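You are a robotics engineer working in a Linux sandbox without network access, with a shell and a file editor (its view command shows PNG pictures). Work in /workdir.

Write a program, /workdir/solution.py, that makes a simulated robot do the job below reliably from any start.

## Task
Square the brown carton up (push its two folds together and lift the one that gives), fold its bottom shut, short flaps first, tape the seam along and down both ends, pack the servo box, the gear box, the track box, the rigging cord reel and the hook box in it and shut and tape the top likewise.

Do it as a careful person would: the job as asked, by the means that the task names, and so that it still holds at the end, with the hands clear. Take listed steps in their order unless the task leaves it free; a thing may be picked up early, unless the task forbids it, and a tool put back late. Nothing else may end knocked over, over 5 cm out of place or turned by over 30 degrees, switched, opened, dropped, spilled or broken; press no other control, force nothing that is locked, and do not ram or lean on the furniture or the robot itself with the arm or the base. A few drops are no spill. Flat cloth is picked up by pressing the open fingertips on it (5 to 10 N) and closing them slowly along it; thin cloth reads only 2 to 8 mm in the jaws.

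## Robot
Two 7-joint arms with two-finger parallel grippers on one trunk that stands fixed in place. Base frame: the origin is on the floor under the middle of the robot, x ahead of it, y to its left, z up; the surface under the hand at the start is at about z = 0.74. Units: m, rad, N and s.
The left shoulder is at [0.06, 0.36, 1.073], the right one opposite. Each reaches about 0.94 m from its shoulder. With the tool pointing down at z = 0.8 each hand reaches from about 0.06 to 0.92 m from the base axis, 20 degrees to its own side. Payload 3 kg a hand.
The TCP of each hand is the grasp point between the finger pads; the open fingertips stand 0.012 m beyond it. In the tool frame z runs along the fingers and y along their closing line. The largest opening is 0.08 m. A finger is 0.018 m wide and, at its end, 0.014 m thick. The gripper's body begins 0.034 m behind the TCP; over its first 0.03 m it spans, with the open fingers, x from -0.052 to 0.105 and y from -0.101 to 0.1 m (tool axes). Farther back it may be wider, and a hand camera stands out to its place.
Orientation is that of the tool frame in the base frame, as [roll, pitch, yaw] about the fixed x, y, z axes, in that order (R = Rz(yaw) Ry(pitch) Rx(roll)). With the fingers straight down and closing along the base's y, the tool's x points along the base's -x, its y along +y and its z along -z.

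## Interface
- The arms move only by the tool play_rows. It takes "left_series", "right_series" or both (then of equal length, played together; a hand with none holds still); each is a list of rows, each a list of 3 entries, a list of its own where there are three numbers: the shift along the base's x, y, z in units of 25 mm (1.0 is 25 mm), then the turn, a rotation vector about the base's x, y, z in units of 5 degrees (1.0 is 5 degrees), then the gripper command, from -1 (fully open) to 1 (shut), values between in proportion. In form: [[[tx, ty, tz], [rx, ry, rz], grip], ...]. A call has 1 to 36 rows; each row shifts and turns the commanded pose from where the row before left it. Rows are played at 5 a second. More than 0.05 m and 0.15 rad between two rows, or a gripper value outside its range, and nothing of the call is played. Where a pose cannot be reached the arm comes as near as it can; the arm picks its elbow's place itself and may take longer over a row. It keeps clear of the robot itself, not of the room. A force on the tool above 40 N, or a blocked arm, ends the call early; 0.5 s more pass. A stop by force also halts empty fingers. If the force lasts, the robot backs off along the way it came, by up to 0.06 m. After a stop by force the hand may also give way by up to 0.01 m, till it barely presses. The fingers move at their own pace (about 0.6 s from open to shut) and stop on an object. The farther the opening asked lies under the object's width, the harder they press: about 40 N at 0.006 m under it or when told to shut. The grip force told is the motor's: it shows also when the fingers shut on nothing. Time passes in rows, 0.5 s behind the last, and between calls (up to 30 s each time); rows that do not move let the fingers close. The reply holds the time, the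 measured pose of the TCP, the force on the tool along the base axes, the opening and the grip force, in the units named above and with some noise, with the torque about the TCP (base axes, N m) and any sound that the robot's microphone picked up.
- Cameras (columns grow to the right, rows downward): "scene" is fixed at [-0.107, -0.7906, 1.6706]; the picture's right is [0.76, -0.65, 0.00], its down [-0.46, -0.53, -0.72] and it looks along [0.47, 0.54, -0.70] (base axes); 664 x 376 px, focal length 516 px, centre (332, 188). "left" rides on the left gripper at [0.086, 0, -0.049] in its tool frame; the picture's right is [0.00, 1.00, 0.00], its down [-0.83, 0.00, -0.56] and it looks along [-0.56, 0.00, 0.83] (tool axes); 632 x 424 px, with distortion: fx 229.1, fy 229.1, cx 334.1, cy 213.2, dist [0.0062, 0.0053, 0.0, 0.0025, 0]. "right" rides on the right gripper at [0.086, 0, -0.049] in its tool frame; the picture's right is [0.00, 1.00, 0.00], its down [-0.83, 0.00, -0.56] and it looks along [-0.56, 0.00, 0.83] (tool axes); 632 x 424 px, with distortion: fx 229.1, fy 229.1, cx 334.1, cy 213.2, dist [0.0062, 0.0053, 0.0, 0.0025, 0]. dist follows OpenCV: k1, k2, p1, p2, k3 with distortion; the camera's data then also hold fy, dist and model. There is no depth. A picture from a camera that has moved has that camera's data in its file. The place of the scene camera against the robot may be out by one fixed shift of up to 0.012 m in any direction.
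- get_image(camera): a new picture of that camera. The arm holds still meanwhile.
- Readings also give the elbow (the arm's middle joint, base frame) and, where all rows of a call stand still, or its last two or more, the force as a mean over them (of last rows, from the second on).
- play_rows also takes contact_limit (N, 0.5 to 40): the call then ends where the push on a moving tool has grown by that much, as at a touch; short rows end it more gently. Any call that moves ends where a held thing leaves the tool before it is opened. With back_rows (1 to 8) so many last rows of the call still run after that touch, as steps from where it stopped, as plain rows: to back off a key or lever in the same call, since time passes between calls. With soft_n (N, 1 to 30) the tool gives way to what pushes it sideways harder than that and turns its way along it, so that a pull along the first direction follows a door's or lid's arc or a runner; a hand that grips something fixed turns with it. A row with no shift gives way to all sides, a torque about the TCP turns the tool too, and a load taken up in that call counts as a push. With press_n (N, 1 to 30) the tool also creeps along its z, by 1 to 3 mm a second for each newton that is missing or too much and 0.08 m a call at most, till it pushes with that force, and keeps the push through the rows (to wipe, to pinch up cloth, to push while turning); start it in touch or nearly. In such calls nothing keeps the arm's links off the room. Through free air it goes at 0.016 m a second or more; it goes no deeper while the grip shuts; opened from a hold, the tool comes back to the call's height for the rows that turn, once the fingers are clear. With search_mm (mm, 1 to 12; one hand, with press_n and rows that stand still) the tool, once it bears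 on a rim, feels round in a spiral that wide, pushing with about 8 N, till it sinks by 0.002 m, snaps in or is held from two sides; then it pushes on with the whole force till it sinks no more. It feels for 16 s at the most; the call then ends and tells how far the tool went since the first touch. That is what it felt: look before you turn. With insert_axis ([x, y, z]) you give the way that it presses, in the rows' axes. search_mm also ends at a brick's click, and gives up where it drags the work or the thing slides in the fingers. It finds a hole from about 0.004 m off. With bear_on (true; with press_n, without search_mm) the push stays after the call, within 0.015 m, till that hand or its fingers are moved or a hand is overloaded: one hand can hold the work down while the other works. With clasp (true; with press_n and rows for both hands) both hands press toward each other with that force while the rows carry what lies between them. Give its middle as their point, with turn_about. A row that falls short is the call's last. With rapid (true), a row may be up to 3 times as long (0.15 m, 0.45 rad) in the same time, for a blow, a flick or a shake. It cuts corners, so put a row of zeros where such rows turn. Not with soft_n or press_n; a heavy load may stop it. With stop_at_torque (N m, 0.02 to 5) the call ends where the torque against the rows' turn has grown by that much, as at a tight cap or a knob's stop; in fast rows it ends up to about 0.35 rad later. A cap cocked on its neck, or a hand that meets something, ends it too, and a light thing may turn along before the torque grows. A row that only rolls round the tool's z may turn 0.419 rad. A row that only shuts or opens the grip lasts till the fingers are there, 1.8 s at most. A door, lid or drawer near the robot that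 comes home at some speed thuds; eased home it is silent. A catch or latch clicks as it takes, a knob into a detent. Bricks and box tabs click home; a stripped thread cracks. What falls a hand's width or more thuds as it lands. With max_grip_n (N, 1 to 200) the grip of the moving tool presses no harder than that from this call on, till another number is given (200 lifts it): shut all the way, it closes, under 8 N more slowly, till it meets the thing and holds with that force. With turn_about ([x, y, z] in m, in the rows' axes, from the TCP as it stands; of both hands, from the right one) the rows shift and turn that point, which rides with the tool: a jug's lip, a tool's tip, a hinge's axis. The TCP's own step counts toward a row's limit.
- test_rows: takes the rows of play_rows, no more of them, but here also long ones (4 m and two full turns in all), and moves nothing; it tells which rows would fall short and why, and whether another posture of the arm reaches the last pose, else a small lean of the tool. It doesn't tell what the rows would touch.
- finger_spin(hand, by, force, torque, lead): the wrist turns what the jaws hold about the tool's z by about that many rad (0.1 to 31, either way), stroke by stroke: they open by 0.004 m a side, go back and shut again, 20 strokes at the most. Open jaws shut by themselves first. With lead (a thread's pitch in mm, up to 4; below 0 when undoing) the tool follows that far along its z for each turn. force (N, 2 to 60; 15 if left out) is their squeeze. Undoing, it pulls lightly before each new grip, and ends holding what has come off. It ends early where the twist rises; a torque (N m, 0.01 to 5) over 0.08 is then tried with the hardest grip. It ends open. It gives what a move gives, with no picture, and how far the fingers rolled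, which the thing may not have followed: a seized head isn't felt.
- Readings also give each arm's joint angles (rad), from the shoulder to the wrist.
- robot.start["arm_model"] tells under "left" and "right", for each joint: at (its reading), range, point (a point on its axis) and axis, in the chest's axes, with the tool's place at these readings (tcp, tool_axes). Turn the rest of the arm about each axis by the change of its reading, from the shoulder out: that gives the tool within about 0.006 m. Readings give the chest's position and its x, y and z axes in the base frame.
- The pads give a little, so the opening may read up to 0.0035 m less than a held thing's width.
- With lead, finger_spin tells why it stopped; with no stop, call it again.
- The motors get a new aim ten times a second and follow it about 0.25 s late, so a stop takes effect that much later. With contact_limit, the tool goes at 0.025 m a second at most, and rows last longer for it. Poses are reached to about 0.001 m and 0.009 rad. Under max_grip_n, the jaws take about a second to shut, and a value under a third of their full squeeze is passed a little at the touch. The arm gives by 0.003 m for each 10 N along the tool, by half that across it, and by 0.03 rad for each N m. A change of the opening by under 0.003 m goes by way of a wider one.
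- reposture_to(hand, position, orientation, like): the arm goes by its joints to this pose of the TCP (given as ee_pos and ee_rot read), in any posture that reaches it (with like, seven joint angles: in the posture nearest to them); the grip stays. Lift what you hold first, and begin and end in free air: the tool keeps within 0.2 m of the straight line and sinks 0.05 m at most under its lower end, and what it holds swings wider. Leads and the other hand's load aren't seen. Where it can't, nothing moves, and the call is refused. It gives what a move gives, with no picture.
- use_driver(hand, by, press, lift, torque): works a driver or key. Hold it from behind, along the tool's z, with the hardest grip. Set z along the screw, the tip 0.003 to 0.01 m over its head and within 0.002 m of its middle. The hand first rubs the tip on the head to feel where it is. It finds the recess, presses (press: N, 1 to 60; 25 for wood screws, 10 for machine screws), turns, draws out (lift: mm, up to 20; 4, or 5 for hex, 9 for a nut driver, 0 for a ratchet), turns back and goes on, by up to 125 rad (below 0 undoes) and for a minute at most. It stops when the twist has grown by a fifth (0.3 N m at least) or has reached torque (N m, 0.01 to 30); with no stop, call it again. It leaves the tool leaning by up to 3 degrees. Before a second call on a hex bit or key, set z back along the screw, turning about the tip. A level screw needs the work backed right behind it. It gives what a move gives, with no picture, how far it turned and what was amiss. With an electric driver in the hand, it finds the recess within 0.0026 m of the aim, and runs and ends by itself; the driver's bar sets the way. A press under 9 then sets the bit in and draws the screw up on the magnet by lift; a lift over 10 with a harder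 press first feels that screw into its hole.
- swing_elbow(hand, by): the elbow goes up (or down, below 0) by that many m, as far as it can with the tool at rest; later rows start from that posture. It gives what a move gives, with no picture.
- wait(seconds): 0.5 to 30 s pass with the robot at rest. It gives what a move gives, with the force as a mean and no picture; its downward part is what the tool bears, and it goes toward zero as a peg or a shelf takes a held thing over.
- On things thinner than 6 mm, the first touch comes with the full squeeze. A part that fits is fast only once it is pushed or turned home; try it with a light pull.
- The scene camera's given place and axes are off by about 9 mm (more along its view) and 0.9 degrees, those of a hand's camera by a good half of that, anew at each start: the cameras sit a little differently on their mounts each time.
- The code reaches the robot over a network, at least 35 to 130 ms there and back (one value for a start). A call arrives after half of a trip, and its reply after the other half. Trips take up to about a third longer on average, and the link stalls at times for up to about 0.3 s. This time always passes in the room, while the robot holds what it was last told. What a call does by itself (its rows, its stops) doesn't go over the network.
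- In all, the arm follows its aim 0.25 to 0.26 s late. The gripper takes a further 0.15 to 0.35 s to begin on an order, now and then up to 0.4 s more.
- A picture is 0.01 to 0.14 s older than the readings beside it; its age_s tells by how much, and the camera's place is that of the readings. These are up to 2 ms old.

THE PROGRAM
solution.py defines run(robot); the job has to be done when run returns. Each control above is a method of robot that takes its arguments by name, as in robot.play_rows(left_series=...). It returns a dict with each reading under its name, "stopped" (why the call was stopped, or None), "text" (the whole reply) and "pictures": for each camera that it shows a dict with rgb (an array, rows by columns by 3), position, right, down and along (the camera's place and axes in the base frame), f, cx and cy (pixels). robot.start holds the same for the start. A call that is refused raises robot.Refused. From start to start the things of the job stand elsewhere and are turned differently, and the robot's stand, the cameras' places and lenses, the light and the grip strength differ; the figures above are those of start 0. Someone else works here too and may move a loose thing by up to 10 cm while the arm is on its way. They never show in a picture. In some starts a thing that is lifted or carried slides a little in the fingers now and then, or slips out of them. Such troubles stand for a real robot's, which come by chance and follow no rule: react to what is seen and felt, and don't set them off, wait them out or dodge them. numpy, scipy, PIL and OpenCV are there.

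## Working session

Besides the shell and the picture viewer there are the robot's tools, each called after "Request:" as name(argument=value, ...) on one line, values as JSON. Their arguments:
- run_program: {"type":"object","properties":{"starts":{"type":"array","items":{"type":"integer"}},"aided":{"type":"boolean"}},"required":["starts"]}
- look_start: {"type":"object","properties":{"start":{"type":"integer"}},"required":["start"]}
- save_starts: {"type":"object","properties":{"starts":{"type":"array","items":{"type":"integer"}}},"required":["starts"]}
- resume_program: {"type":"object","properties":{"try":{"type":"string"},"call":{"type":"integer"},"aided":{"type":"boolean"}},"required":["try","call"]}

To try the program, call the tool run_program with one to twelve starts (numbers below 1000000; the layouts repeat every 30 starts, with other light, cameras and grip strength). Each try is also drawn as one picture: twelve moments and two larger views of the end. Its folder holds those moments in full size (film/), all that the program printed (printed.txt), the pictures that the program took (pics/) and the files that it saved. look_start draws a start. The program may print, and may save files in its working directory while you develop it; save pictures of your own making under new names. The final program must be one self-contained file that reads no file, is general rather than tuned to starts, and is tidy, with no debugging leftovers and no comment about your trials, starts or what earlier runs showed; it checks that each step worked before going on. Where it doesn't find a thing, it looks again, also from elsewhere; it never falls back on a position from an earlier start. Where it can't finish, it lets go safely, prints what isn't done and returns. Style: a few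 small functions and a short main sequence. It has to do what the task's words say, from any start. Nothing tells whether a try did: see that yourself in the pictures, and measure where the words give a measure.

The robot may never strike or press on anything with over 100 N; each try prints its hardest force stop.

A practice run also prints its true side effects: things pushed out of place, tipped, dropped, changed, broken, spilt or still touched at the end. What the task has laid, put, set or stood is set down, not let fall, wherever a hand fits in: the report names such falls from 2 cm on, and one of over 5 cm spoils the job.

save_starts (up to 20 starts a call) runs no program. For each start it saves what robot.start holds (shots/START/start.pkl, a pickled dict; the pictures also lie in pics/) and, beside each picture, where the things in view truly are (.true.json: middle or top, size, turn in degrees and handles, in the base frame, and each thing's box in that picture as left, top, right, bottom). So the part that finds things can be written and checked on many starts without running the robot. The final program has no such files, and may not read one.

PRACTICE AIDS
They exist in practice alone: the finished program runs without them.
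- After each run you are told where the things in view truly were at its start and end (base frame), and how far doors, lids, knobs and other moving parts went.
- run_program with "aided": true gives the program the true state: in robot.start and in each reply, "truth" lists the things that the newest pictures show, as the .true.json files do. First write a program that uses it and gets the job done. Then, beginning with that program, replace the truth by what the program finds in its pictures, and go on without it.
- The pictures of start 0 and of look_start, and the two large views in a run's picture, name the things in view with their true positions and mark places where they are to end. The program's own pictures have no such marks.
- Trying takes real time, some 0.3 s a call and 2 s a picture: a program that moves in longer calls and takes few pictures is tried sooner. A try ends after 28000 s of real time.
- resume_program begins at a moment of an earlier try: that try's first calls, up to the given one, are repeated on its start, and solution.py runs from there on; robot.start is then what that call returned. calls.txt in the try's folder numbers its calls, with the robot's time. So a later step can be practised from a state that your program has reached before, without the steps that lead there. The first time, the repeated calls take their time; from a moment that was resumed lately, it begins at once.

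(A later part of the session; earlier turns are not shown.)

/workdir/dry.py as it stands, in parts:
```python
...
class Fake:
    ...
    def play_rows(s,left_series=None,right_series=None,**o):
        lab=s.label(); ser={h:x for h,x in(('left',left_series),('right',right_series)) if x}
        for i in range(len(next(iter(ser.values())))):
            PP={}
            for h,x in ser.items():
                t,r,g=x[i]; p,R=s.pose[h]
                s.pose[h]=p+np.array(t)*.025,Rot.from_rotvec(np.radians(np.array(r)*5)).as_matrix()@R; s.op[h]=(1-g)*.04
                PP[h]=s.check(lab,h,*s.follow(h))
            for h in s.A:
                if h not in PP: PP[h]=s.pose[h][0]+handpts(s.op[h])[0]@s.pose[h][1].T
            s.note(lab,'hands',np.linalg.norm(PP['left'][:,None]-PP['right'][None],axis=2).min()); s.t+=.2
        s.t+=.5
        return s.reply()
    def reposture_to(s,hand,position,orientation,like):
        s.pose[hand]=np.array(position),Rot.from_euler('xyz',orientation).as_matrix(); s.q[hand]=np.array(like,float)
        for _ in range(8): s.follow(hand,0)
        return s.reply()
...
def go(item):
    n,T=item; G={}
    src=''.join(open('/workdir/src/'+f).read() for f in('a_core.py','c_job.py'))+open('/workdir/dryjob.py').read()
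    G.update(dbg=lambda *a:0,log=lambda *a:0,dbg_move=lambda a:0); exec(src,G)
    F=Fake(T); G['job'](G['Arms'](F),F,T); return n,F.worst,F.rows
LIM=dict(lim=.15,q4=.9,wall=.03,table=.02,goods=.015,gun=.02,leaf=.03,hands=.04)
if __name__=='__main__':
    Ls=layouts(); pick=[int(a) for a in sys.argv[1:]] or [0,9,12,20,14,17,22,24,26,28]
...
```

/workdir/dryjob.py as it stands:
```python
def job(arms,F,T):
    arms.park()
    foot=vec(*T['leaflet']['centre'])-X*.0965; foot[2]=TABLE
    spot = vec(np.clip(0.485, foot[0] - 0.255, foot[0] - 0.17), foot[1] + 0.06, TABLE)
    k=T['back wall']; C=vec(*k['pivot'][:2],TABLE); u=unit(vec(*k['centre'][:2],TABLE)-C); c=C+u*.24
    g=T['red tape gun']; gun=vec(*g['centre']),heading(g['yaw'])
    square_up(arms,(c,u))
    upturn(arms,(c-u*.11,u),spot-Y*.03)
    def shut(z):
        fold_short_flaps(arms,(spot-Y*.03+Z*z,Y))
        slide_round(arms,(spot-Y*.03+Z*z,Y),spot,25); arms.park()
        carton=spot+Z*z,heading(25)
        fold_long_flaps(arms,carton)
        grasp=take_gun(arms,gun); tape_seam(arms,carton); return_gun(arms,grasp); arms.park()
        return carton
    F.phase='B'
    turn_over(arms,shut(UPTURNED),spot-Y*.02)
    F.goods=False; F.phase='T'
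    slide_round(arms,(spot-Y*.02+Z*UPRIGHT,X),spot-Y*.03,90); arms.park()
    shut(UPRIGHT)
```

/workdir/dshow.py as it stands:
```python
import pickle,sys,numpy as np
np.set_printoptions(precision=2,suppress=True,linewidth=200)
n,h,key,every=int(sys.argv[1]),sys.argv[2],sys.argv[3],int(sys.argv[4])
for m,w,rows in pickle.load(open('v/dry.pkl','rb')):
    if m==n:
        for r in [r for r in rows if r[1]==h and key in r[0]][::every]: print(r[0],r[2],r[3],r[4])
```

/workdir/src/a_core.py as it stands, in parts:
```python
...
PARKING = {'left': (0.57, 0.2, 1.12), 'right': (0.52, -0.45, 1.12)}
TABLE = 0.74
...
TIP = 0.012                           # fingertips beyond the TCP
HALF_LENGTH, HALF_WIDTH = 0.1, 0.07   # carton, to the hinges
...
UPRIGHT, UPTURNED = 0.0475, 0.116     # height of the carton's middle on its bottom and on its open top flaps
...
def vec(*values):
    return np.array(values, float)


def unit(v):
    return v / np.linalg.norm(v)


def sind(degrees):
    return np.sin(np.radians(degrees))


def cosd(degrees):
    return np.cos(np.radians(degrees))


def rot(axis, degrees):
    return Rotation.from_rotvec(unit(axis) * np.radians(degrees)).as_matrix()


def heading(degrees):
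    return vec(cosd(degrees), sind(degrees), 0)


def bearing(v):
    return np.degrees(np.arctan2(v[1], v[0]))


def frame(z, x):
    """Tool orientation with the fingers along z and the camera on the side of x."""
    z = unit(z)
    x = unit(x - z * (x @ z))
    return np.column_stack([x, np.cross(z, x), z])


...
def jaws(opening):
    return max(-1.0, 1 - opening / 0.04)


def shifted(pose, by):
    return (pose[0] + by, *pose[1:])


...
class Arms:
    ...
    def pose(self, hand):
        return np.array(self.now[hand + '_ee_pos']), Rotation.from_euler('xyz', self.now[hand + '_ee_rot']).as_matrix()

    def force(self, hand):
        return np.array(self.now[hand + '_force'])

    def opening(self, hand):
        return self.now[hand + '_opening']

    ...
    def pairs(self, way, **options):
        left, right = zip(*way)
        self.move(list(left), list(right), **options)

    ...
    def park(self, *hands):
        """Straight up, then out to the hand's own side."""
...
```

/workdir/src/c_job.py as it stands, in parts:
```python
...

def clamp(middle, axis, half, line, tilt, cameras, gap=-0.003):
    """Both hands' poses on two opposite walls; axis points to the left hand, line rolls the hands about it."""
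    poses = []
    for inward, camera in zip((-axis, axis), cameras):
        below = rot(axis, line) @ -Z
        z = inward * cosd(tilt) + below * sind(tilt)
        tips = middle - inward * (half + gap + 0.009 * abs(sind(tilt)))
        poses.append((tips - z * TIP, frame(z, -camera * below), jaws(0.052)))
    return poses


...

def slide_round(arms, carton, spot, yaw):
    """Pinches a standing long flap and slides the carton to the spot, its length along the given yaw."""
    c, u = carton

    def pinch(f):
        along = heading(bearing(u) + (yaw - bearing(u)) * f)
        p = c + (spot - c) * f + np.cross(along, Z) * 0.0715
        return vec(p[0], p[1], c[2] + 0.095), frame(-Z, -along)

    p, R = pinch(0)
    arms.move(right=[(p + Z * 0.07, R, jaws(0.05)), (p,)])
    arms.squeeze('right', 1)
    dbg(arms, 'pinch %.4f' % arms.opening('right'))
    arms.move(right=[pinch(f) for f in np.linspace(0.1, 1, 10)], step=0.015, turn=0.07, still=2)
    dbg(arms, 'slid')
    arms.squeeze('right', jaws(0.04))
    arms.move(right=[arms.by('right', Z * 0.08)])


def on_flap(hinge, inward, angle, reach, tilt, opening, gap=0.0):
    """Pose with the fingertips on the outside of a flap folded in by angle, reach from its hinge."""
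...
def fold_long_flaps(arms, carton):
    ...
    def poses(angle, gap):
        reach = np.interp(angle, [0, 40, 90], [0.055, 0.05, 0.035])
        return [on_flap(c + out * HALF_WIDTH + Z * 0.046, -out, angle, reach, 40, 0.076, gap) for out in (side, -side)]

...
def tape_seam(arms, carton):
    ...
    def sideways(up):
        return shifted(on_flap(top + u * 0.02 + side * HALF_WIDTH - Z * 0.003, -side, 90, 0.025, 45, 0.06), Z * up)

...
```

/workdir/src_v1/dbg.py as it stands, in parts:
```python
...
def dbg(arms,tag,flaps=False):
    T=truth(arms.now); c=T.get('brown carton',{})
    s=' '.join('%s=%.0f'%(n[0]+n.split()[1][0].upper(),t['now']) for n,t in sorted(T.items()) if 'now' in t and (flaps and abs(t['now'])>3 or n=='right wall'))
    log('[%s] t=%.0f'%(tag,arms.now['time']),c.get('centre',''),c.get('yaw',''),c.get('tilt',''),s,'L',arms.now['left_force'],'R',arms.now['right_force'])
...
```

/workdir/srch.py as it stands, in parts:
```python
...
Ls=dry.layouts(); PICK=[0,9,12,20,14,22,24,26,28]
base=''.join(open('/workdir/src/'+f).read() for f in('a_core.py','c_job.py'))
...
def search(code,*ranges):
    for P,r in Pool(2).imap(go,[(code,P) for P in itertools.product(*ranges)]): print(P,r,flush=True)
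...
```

```bash
cd /workdir; python3 - <<'E'
s=open('src/c_job.py').read()
a=s.index('def clamp('); b=s.index('def slide_round')
s=s[:a]+'''def on_wall(middle, inward, reach, line, tilt, camera):
    """Pose with both fingertips on a wall; line rolls the hand about inward, camera is 1 above and -1 below."""
    below = rot(inward * np.sign(inward[1]), line) @ -Z
    z = inward * cosd(tilt) + below * sind(tilt)
    tips = middle - inward * (reach + 0.009 * abs(sind(tilt)))
    return tips - z * TIP, frame(z, -camera * below), jaws(0.052)


def carry(arms, poses, steps):
    """Clamps the carton between both hands, takes it through poses(share of the way, gap) and lets go."""
    arms.pairs([[shifted(p, Z * 0.1) for p in poses(0, 0.022)], poses(0, 0.022)])
    arms.pairs([poses(0, 0.006)], step=0.008)
    for gap in np.arange(0, -0.008, -0.001):
        arms.pairs([poses(0, gap)], step=0.003, still=2)
        if arms.squeezing() > 6:
            break
    dbg(arms, 'clamp %.4f' % gap)
    arms.pairs([poses(f, gap) for f in np.linspace(0, 1, steps)[1:-1]], step=0.02)
    dbg(arms, 'carried')
    arms.pairs([poses(1, gap)], step=0.003, still=2)
    dbg(arms, 'down')
    arms.pairs([poses(1, 0.022)], step=0.01)
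    arms.park()


def upturn(arms, carton, spot):
    """Rolls the lying carton onto its top flaps, with its length along y."""
    c, u = carton

    def poses(f, gap, roll_ahead=0):
        roll, lift = np.interp(f, [0.05, 0.95], [0, 90]), np.interp(f, [0, 0.05, 0.95, 1], [0, 0.012, 0.012, 0])
        axis = heading(np.interp(roll, [0, 90], [bearing(u), 90]))
        middle = c + (spot - c) * roll / 90
        middle[2] = TABLE + 0.0735 * cosd(roll) + UPTURNED * sind(roll) + lift
        middle += rot(axis, roll) @ (Z * 0.04 - np.cross(axis, Z) * 0.012)
        return (on_wall(middle, -axis, 0.103 + gap, roll - 27 + roll_ahead, 22 + 13 * f, -1),
                on_wall(middle, axis, 0.103 + gap, roll - 27, 50 - 15 * f, 1))

    arms.pairs([[shifted(p, Z * 0.15) for p in poses(0, 0.03, 45)]])
    carry(arms, poses, 21)


def turn_over(arms, carton, spot):
    """Rolls the carton from its top flaps onto its taped bottom, with its length along x."""
    c, u = carton

    def poses(f, gap):
        over, roll = min(f / 0.15, 1), np.interp(f, [0.15, 0.9], [0, 180])
        middle = c + (spot - c) * over
        middle[2] = TABLE + np.interp(f, [0, 0.15, 0.75, 0.9, 0.975, 1],
                                      [UPTURNED, 0.171, 0.171, 0.14, UPRIGHT + 0.01, UPRIGHT + 0.002])
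        axis, tilt = heading(90 + bearing(u) * (1 - over)), np.interp(roll, [0, 90, 135, 180], [36, 0, -10, -36])
        return [on_wall(middle, inward, 0.0715 + gap, roll, tilt, -1) for inward in (-axis, axis)]

    carry(arms, poses, 41)


'''+s[b:]
open('src/c_job.py','w').write(s)
s=open('src/a_core.py').read()
s=s.replace('''    def opening(self, hand):''','''    def squeezing(self):
        """The force with which the hands press toward each other."""
        return (self.force('left') - self.force('right')) @ unit(self.pose('left')[0] - self.pose('right')[0]) / 2

    def opening(self, hand):''')
open('src/a_core.py','w').write(s)
s=open('dryjob.py').read()
s=s.replace("upturn(arms,(c-u*.11,u),spot-Y*.03)","upturn(arms,(c-u*.116,u),spot-Y*.015)")
open('dryjob.py','w').write(s)
E
sed -i 's/^        for i in range(len(next(iter(ser.values())))):/        for i in range(len(next(iter(ser.values())))):\n            if i and all(not np.any(x[i][0]) and np.abs(x[i][1]).max()<1e-6 for x in ser.values()): s.t+=.2; continue/' dry.py; time python3 dry.py
```

```text
 square_up                    goods 0.015(#24) gun 0.008(#26)
 upturn                       Llim 0.090(#0) gun 0.015(#14)
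B park                        wall -0.000(#9)
B tape_seam                   Llim -0.514(#9) wall 0.004(#9) hands 0.004(#28)
B turn_over                   Llim -0.252(#26) wall 0.009(#26) gun 0.004(#28)
B turn_over park              Llim -1.393(#26)
T park                        Llim -1.486(#14) wall -0.010(#0)
T fold_short_flaps            Llim -1.308(#26)
T fold_short_flaps park       Llim -1.149(#26)
T fold_long_flaps             Llim -1.072(#26)
T fold_long_flaps park        Llim -0.001(#26)
T tape_seam                   Llim -0.238(#0) wall 0.027(#12) Rleaf 0.026(#9) hands 0.004(#28)
real	0m58.149s
user	1m39.531s
sys	0m0.593s
```

```bash
cd /workdir; python3 dshow.py 9 left 'B tape' 4; python3 dshow.py 26 left 'turn_over' 6;  python3 dshow.py 26 left 'B fold_short' 10
```

```text
B tape_seam [0.56 0.17 1.11] [ 0.35 -0.07  0.02  2.04  0.    1.17  0.4 ] [0.12 0.34 1.39]
B tape_seam [0.51 0.03 1.08] [ 0.47  0.04  0.17  2.01 -0.01  1.09  0.8 ] [0.14 0.31 1.39]
B tape_seam [ 0.47 -0.11  1.04] [ 0.61  0.25  0.26  1.83 -0.07  1.07  1.21] [0.17 0.25 1.36]
B tape_seam [ 0.42 -0.24  1.01] [ 0.82  0.56  0.28  1.47 -0.16  1.14  1.56] [0.2  0.17 1.3 ]
B tape_seam [ 0.42 -0.24  0.97] [ 0.82  0.59  0.27  1.51 -0.17  1.07  1.56] [0.21 0.17 1.29]
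B tape_seam [ 0.42 -0.24  0.95] [ 0.83  0.62  0.26  1.53 -0.18  1.02  1.57] [0.21 0.16 1.28]
B tape_seam [ 0.42 -0.24  0.93] [ 0.83  0.64  0.25  1.54 -0.18  0.98  1.57] [0.22 0.16 1.28]
B tape_seam [ 0.42 -0.24  0.92] [ 0.84  0.65  0.24  1.54 -0.18  0.97  1.57] [0.22 0.16 1.28]
B tape_seam [ 0.42 -0.24  0.96] [ 0.83  0.6   0.25  1.52 -0.16  1.04  1.56] [0.21 0.16 1.29]
B tape_seam [ 0.37 -0.14  1.02] [ 0.75  0.19  0.28  1.96 -0.06  0.99  1.5 ] [0.15 0.25 1.37]
B tape_seam [ 0.33 -0.04  1.04] [ 0.71 -0.18  0.27  2.36  0.02  0.9   1.29] [0.06 0.33 1.4 ]
B tape_seam [ 0.36 -0.04  1.04] [ 0.71 -0.23  0.22  2.53 -0.09  0.53  0.87] [0.05 0.34 1.4 ]
B tape_seam [ 0.39 -0.03  1.03] [ 0.87 -0.2   0.    2.66  0.02  0.11  0.23] [0.07 0.35 1.4 ]
B tape_seam [ 0.42 -0.02  1.02] [ 2.06 -0.36 -1.22  2.69  0.31 -0.18 -0.74] [0.17 0.4  1.38]
B tape_seam [ 0.48 -0.16  0.98] [ 3.34 -0.43 -2.37  2.21  0.39 -0.17 -0.74] [0.23 0.27 1.33]
B tape_seam [ 0.48 -0.16  0.92] [ 3.37 -0.59 -2.41  2.2   0.35 -0.29 -0.78] [0.27 0.25 1.3 ]
B tape_seam [ 0.48 -0.16  0.93] [ 3.37 -0.56 -2.4   2.2   0.36 -0.27 -0.77] [0.26 0.26 1.31]
B tape_seam [ 0.46 -0.11  0.99] [ 3.01 -0.37 -2.08  2.39  0.33 -0.2  -0.71] [0.22 0.31 1.35]
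B tape_seam [ 0.42 -0.02  1.07] [ 1.67 -0.37 -0.85  2.67  0.22 -0.02 -0.6 ] [0.13 0.42 1.39]
B turn_over [0.56 0.19 1.11] [ 0.6  -0.12 -0.26  2.11 -0.02  1.08  0.27] [0.11 0.35 1.4 ]
B turn_over [0.51 0.13 1.05] [ 0.72 -0.25 -0.26  2.53  0.18  0.45 -0.15] [0.07 0.38 1.4 ]
B turn_over [0.46 0.06 0.99] [ 2.12 -0.6  -1.3   2.57  1.35 -0.31 -1.73] [0.21 0.45 1.35]
B turn_over [0.44 0.03 0.86] [ 2.43 -1.28 -1.84  2.68  0.42 -0.75 -1.69] [0.35 0.5  1.14]
B turn_over [0.45 0.01 0.86] [ 2.5  -1.26 -1.85  2.62  0.41 -0.74 -1.64] [0.35 0.48 1.15]
B turn_over [0.45 0.01 0.86] [ 2.53 -1.24 -1.86  2.61  0.4  -0.73 -1.6 ] [0.36 0.47 1.15]
B turn_over [ 0.48 -0.    0.91] [ 2.4  -0.95 -1.8   2.5   0.41 -0.09 -1.67] [0.31 0.48 1.24]
B turn_over [ 0.49 -0.01  0.92] [ 2.34 -1.1  -1.83  2.34  0.5   0.36 -1.48] [0.32 0.52 1.2 ]
B turn_over [ 0.49 -0.01  0.91] [ 2.28 -1.34 -1.84  2.32  0.74  0.41 -1.22] [0.32 0.55 1.12]
B turn_over [ 0.48 -0.01  0.91] [ 2.23 -1.52 -1.77  2.36  1.07  0.18 -0.98] [0.32 0.56 1.07]
B turn_over [ 0.48 -0.01  0.91] [ 2.25 -1.65 -1.65  2.32  1.43 -0.15 -0.71] [0.32 0.55 1.04]
B turn_over [ 0.48 -0.01  0.89] [ 2.47 -1.79 -1.47  2.14  1.51 -0.77 -0.21] [0.35 0.49 1.01]
B turn_over [ 0.48 -0.01  0.82] [ 2.51 -1.83 -1.58  2.01  1.57 -0.75 -0.3 ] [0.36 0.47 0.99]
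B turn_over [0.48 0.01 0.8 ] [ 2.46 -1.85 -1.63  2.01  1.59 -0.73 -0.37] [0.35 0.49 0.98]
B turn_over park [0.48 0.02 0.97] [ 2.48 -1.66 -1.33  2.07  1.79 -0.9  -0.21] [0.36 0.49 1.07]
B turn_over park [0.5  0.06 1.09] [ 2.67 -1.55 -1.11  1.69  2.02 -1.36 -0.68] [0.37 0.44 1.12]
B turn_over park [0.54 0.15 1.11] [ 2.83 -1.43 -1.14  1.35  1.9  -1.85 -1.52] [0.38 0.38 1.15]
B fold_short_flaps [0.56 0.19 1.11] [ 0.08 -0.12  0.22  2.11  0.08  1.08  0.17] [0.1  0.34 1.4 ]
B fold_short_flaps [0.5  0.1  1.05] [ 0.45 -0.19 -0.05  2.48  1.24  0.72 -1.72] [0.08 0.35 1.4 ]
B fold_short_flaps [0.48 0.02 0.94] [ 0.52  0.16 -0.03  2.38  1.64  0.88 -2.43] [0.18 0.3  1.37]
B fold_short_flaps [ 0.48 -0.    0.93] [ 0.53  0.21  0.01  2.34  1.69  0.85 -2.45] [0.19 0.29 1.36]
B fold_short_flaps [ 0.48 -0.01  0.91] [ 0.52  0.26  0.03  2.32  1.72  0.84 -2.49] [0.2  0.28 1.36]
B fold_short_flaps [ 0.48 -0.01  0.9 ] [ 0.59  0.26  0.05  2.29  1.46  0.58 -2.21] [0.19 0.27 1.36]
B fold_short_flaps [0.48 0.   0.93] [ 0.47  0.2   0.06  2.35  1.67  0.84 -2.44] [0.19 0.29 1.37]
B fold_short_flaps park [0.5  0.07 1.09] [ 0.39 -0.21  0.05  2.43  1.26  0.79 -1.77] [0.07 0.35 1.4 ]
B fold_short_flaps park [0.56 0.18 1.11] [ 0.03 -0.16  0.29  2.17  0.16  0.99  0.03] [0.09 0.34 1.4 ]
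```

```bash
cd /workdir; python3 - <<'E'
s=open('src/c_job.py').read()
s=s.replace("np.interp(roll, [0, 90, 135, 180], [36, 0, -10, -36])","np.interp(roll, [0, 90, 135, 180], [55, 0, -10, -36])")
s=s.replace("return [on_flap(c + out * HALF_WIDTH + Z * 0.046, -out, angle, reach, 40, 0.076, gap) for out in (side, -side)]","return [on_flap(c + out * HALF_WIDTH + Z * 0.046, -out, angle, reach, tilt, 0.076, gap)\n                for out, tilt in ((side, 65), (-side, 38))]")
s=s.replace("on_flap(top + u * 0.02 + side * HALF_WIDTH - Z * 0.003, -side, 90, 0.025, 45, 0.06)","on_flap(top + u * 0.035 + side * HALF_WIDTH - Z * 0.003, -side, 90, 0.022, 70, 0.06)")
open('src/c_job.py','w').write(s)
E
sed -i 's/spot-Y\*.02/spot-Y*.008/g' dryjob.py; python3 dry.py
```

```text
 square_up                    goods 0.015(#24) gun 0.008(#26)
 upturn                       Llim 0.090(#0) gun 0.015(#14)
B tape_seam                   hands 0.004(#28)
B turn_over                   Llim -0.568(#9) wall -0.021(#9) goods 0.008(#17) gun 0.012(#28)
B turn_over park              Llim -1.431(#9) wall 0.028(#12)
T park                        Llim -1.427(#9) wall 0.024(#9)
T fold_short_flaps            Llim -1.290(#9) wall -0.018(#9)
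T fold_short_flaps park       Llim -1.099(#20) wall -0.003(#9)
T fold_long_flaps             Llim -1.031(#20) Lq4 0.830(#12)
T fold_long_flaps park        Llim -1.047(#20)
T tape_seam                   Llim -1.132(#20) Lq4 -33.739(#12) Rleaf 0.026(#9) hands 0.004(#28)
```

```bash
cd /workdir; python3 dshow.py 9 left 'turn_over' 5; python3 dshow.py 20 left 'turn_over' 7;python3 dshow.py 20 left 'B fold_long' 12
```

```text
B turn_over [0.56 0.18 1.11] [ 0.2  -0.1   0.14  2.09  0.03  1.11  0.25] [0.11 0.34 1.4 ]
B turn_over [0.52 0.07 1.06] [ 0.32 -0.12  0.23  2.32  0.14  0.7   0.01] [0.09 0.33 1.4 ]
B turn_over [ 0.47 -0.03  1.01] [ 0.46  0.01  0.32  2.4   0.31  0.29 -0.32] [0.12 0.3  1.39]
B turn_over [ 0.44 -0.12  0.93] [ 0.4   0.32  0.58  2.33  0.6  -0.07 -0.84] [0.19 0.25 1.35]
B turn_over [ 0.44 -0.13  0.87] [ 0.43  0.54  0.56  2.25  0.56 -0.21 -0.88] [0.24 0.23 1.31]
B turn_over [ 0.45 -0.14  0.87] [ 0.47  0.55  0.52  2.23  0.54 -0.2  -0.85] [0.24 0.22 1.31]
B turn_over [ 0.45 -0.14  0.87] [ 0.49  0.55  0.5   2.21  0.52 -0.19 -0.82] [0.24 0.22 1.3 ]
B turn_over [ 0.48 -0.14  0.91] [ 0.12  0.55  0.77  2.14  0.31  0.14 -1.07] [0.27 0.28 1.31]
B turn_over [ 0.49 -0.14  0.92] [-0.23  0.85  1.08  2.02  0.48  0.4  -1.24] [0.33 0.35 1.25]
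B turn_over [ 0.49 -0.14  0.91] [-0.39  1.19  1.22  2.    0.73  0.44 -1.23] [0.37 0.4  1.16]
B turn_over [ 0.48 -0.15  0.91] [-0.5   1.55  1.39  2.05  1.08  0.18 -1.26] [0.38 0.44 1.06]
B turn_over [ 0.48 -0.15  0.91] [-0.5   2.    1.64  1.99  1.38 -0.28 -1.33] [0.35 0.43 0.95]
B turn_over [ 0.48 -0.14  0.91] [-0.34  2.3   1.91  2.04  1.   -0.76 -0.67] [0.33 0.37 0.88]
B turn_over [ 0.48 -0.14  0.89] [-0.15  2.13  2.    1.81  1.15 -1.05 -0.22] [0.35 0.33 0.93]
B turn_over [ 0.48 -0.14  0.83] [-0.14  2.12  1.91  1.68  1.24 -1.   -0.25] [0.35 0.32 0.93]
B turn_over [ 0.48 -0.14  0.8 ] [-0.17  2.12  1.83  1.65  1.26 -0.92 -0.29] [0.35 0.33 0.93]
B turn_over park [ 0.48 -0.11  0.87] [-0.25  2.02  1.86  1.8   1.32 -1.   -0.18] [0.36 0.36 0.96]
B turn_over park [ 0.48 -0.11  1.04] [-0.15  1.74  2.06  1.73  1.52 -1.13 -0.06] [0.39 0.34 1.06]
B turn_over park [ 0.51 -0.02  1.09] [-0.12  1.59  2.13  1.4   1.81 -1.52 -0.77] [0.38 0.33 1.11]
B turn_over park [0.54 0.1  1.11] [-0.17  1.47  2.06  1.24  1.79 -1.89 -1.5 ] [0.38 0.34 1.14]
B turn_over [0.57 0.18 1.11] [ 0.1  -0.08  0.23  2.07  0.03  1.11  0.25] [0.11 0.34 1.39]
B turn_over [0.53 0.03 1.04] [ 0.25 -0.01  0.34  2.27  0.17  0.55 -0.12] [0.13 0.31 1.39]
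B turn_over [ 0.5  -0.12  0.97] [ 0.29  0.34  0.57  2.2   0.32  0.07 -0.67] [0.21 0.27 1.35]
B turn_over [ 0.51 -0.14  0.87] [ 0.4   0.61  0.47  2.11  0.26 -0.1  -0.68] [0.27 0.23 1.29]
B turn_over [ 0.51 -0.14  0.87] [ 0.42  0.62  0.45  2.08  0.23 -0.09 -0.66] [0.27 0.23 1.29]
B turn_over [ 0.55 -0.14  0.92] [ 0.03  0.69  0.79  1.92  0.06  0.32 -1.03] [0.3  0.29 1.28]
B turn_over [ 0.55 -0.14  0.92] [-0.3   1.15  1.13  1.79  0.43  0.58 -1.1 ] [0.37 0.38 1.17]
B turn_over [ 0.55 -0.15  0.91] [-0.44  1.51  1.34  1.9   0.87  0.3  -1.01] [0.38 0.42 1.07]
B turn_over [ 0.55 -0.15  0.91] [-0.44  1.62  1.47  1.9   1.26 -0.01 -0.71] [0.38 0.42 1.05]
B turn_over [ 0.55 -0.14  0.9 ] [-0.24  1.73  1.7   1.61  1.56 -0.64 -0.41] [0.38 0.35 1.03]
B turn_over [ 0.55 -0.14  0.82] [-0.08  1.82  1.69  1.27  1.77 -0.77 -0.6 ] [0.37 0.3  1.01]
B turn_over [ 0.55 -0.11  0.8 ] [-0.18  1.84  1.64  1.36  1.79 -0.74 -0.62] [0.38 0.33 1.  ]
B turn_over park [ 0.55 -0.11  1.04] [-0.14  1.48  1.84  1.35  1.94 -0.97 -0.41] [0.38 0.32 1.12]
B turn_over park [0.56 0.03 1.1 ] [-0.06  1.38  1.92  0.97  1.99 -1.65 -1.29] [0.37 0.3  1.16]
B turn_over park [0.57 0.2  1.12] [-0.37  1.28  1.85  1.33  1.8  -1.9  -2.1 ] [0.37 0.39 1.18]
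B fold_long_flaps [0.56 0.17 1.11] [ 0.06 -0.09  0.28  2.07  0.04  1.12  0.22] [0.11 0.33 1.39]
B fold_long_flaps [ 0.5  -0.11  1.  ] [ 0.36  0.24  0.46  2.13  0.11  0.38 -0.44] [0.19 0.27 1.36]
B fold_long_flaps [ 0.52 -0.16  0.96] [ 0.47  0.43  0.38  1.96 -0.03  0.37 -0.33] [0.23 0.24 1.33]
B fold_long_flaps [ 0.53 -0.18  0.94] [ 0.51  0.52  0.35  1.87 -0.07  0.37 -0.29] [0.24 0.23 1.31]
B fold_long_flaps [ 0.53 -0.18  0.93] [ 0.52  0.55  0.34  1.86 -0.09  0.35 -0.28] [0.25 0.22 1.3 ]
B fold_long_flaps park [ 0.51 -0.09  1.08] [ 0.29  0.1   0.49  2.05  0.13  0.62 -0.35] [0.15 0.29 1.38]
```

```bash
cd /workdir; cat > s2.py <<'E'
from srch import *
code='''
def turn_over(arms, carton, spot):
    c, u = carton
    def poses(f, gap):
        over, roll = min(f / 0.15, 1), np.interp(f, [0.15, 0.9], [0, 180])
        middle = c + (spot - c) * over
        middle[2] = TABLE + np.interp(f, [0, 0.15, 0.75, 0.9, 0.975, 1],
                                      [UPTURNED, 0.171, 0.171, 0.14, UPRIGHT + 0.01, UPRIGHT + 0.002])
        axis, tilt = heading(90 + np.interp(f,[0,.15,.75,.95],[bearing(u),P[1],P[1],0])), np.interp(roll, [0, 90, 135, 180], P[2])
        return [on_wall(middle, inward, 0.0715 + gap, roll, tilt, -1) for inward in (-axis, axis)]
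    carry(arms, poses, 41)
def test(arms,F,foot,flat):
    spot = vec(np.clip(0.485, foot[0] - 0.255, foot[0] - 0.17), foot[1] + 0.06, TABLE)
    F.reposture_to('left',PARKING['left'],(np.pi,0,np.pi),[P[0],0,.3-P[0],2,0,1.2,.3])
    turn_over(arms,(spot+Z*UPTURNED,heading(25)),spot-Y*.012)
'''
if __name__=='__main__': search(code,(.1,.8,1.4),(0,-20),([55,0,-10,-36],[55,35,0,-36]))
E
time python3 s2.py
```

```text
(0.1, 0, [55, 0, -10, -36]) Llim -1.415#9 Lq4 0.960#12 wall -0.021#9 goods 0.013#20 gun 0.009#28
(0.1, 0, [55, 35, 0, -36]) Llim -1.275#14 Lq4 1.166#14 wall 0.009#9 goods 0.013#20 gun 0.009#28
(0.1, -20, [55, 0, -10, -36]) Lq4 1.282#12 wall 0.036#9 goods 0.013#20 gun 0.009#28
(0.1, -20, [55, 35, 0, -36]) Llim 0.026#12 Lq4 -15.764#12 wall 0.045#12 goods 0.013#20 Lleaf 0.041#0 gun 0.009#28
(0.8, 0, [55, 0, -10, -36]) goods 0.013#20 gun 0.009#28
(0.8, 0, [55, 35, 0, -36]) goods 0.013#20 gun 0.009#28
(0.8, -20, [55, 0, -10, -36]) Lq4 1.238#12 goods 0.013#20 gun 0.009#28
(0.8, -20, [55, 35, 0, -36]) Llim 0.057#12 Lq4 -15.631#12 goods 0.013#20 Lleaf 0.041#0 gun 0.009#28
(1.4, 0, [55, 0, -10, -36]) Llim -1.365#0 Lq4 1.299#0 wall -0.017#0 goods 0.013#20 gun 0.009#28
(1.4, 0, [55, 35, 0, -36]) Llim -1.381#0 Lq4 1.301#0 wall -0.008#0 goods 0.013#20 gun 0.009#28
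(1.4, -20, [55, 0, -10, -36]) Llim -0.312#0 Lq4 1.217#12 wall 0.023#0 goods 0.013#20 gun 0.009#28
(1.4, -20, [55, 35, 0, -36]) Llim -0.312#0 Lq4 -15.167#12 wall 0.026#9 Ltable 0.005#12 goods 0.013#20 Lleaf 0.041#0 gun 0.009#28
real	1m3.081s
user	1m56.067s
sys	0m0.294s
```

```bash
cd /workdir; cat > s3.py <<'E'
from srch import *
import inspect
T=Ls[28]; G=dict(dbg=lambda *a:0,log=lambda *a:0,dbg_move=lambda a:0); exec(base,G)
F=dry.Fake(T); F.label=lambda:'tape %d'%([f.lineno for f in inspect.stack(0) if f.function=='tape_seam']+[0])[0]; a=G['Arms'](F); a.park()
G['tape_seam'](a,(np.array([.485,-.08,.856]),G['heading'](25)))
L=base.split('\n')
for k,w in F.worst.items():
    if w['hands']<.06: print('%.3f'%w['hands'],L[int(k.split()[1])-1])
E
python3 s3.py
```

```text
0.058     arms.move(right=[gun(-0.13, 0.05, 5), gun(-0.128, -0.055, 5), gun(-0.12, -0.055, 5)], step=0.025, still=2)
0.021     bear_on_wall(ahead, 0.0014)
0.021     arms.move(right=[arms.by('right', Z * 0.052)], step=0.005)
0.039     arms.move(right=[gun(-0.117, 0, 5), gun(-0.113, 0.014, 8), gun(-0.102, 0.02, 10), gun(-0.095, 0.016, 10)], step=0.006)
0.039     arms.move(right=[()], still=9, press_n=8, insert_axis=[0, 0, -1])
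0.019     roll_on_top(-0.07, 10)
0.004     arms.move([astride(0.04)], step=0.01)
0.012     arms.move([astride(0.08), shifted(astride(0.13), side * 0.22), shifted(sideways(0.1), side * 0.15)])
```

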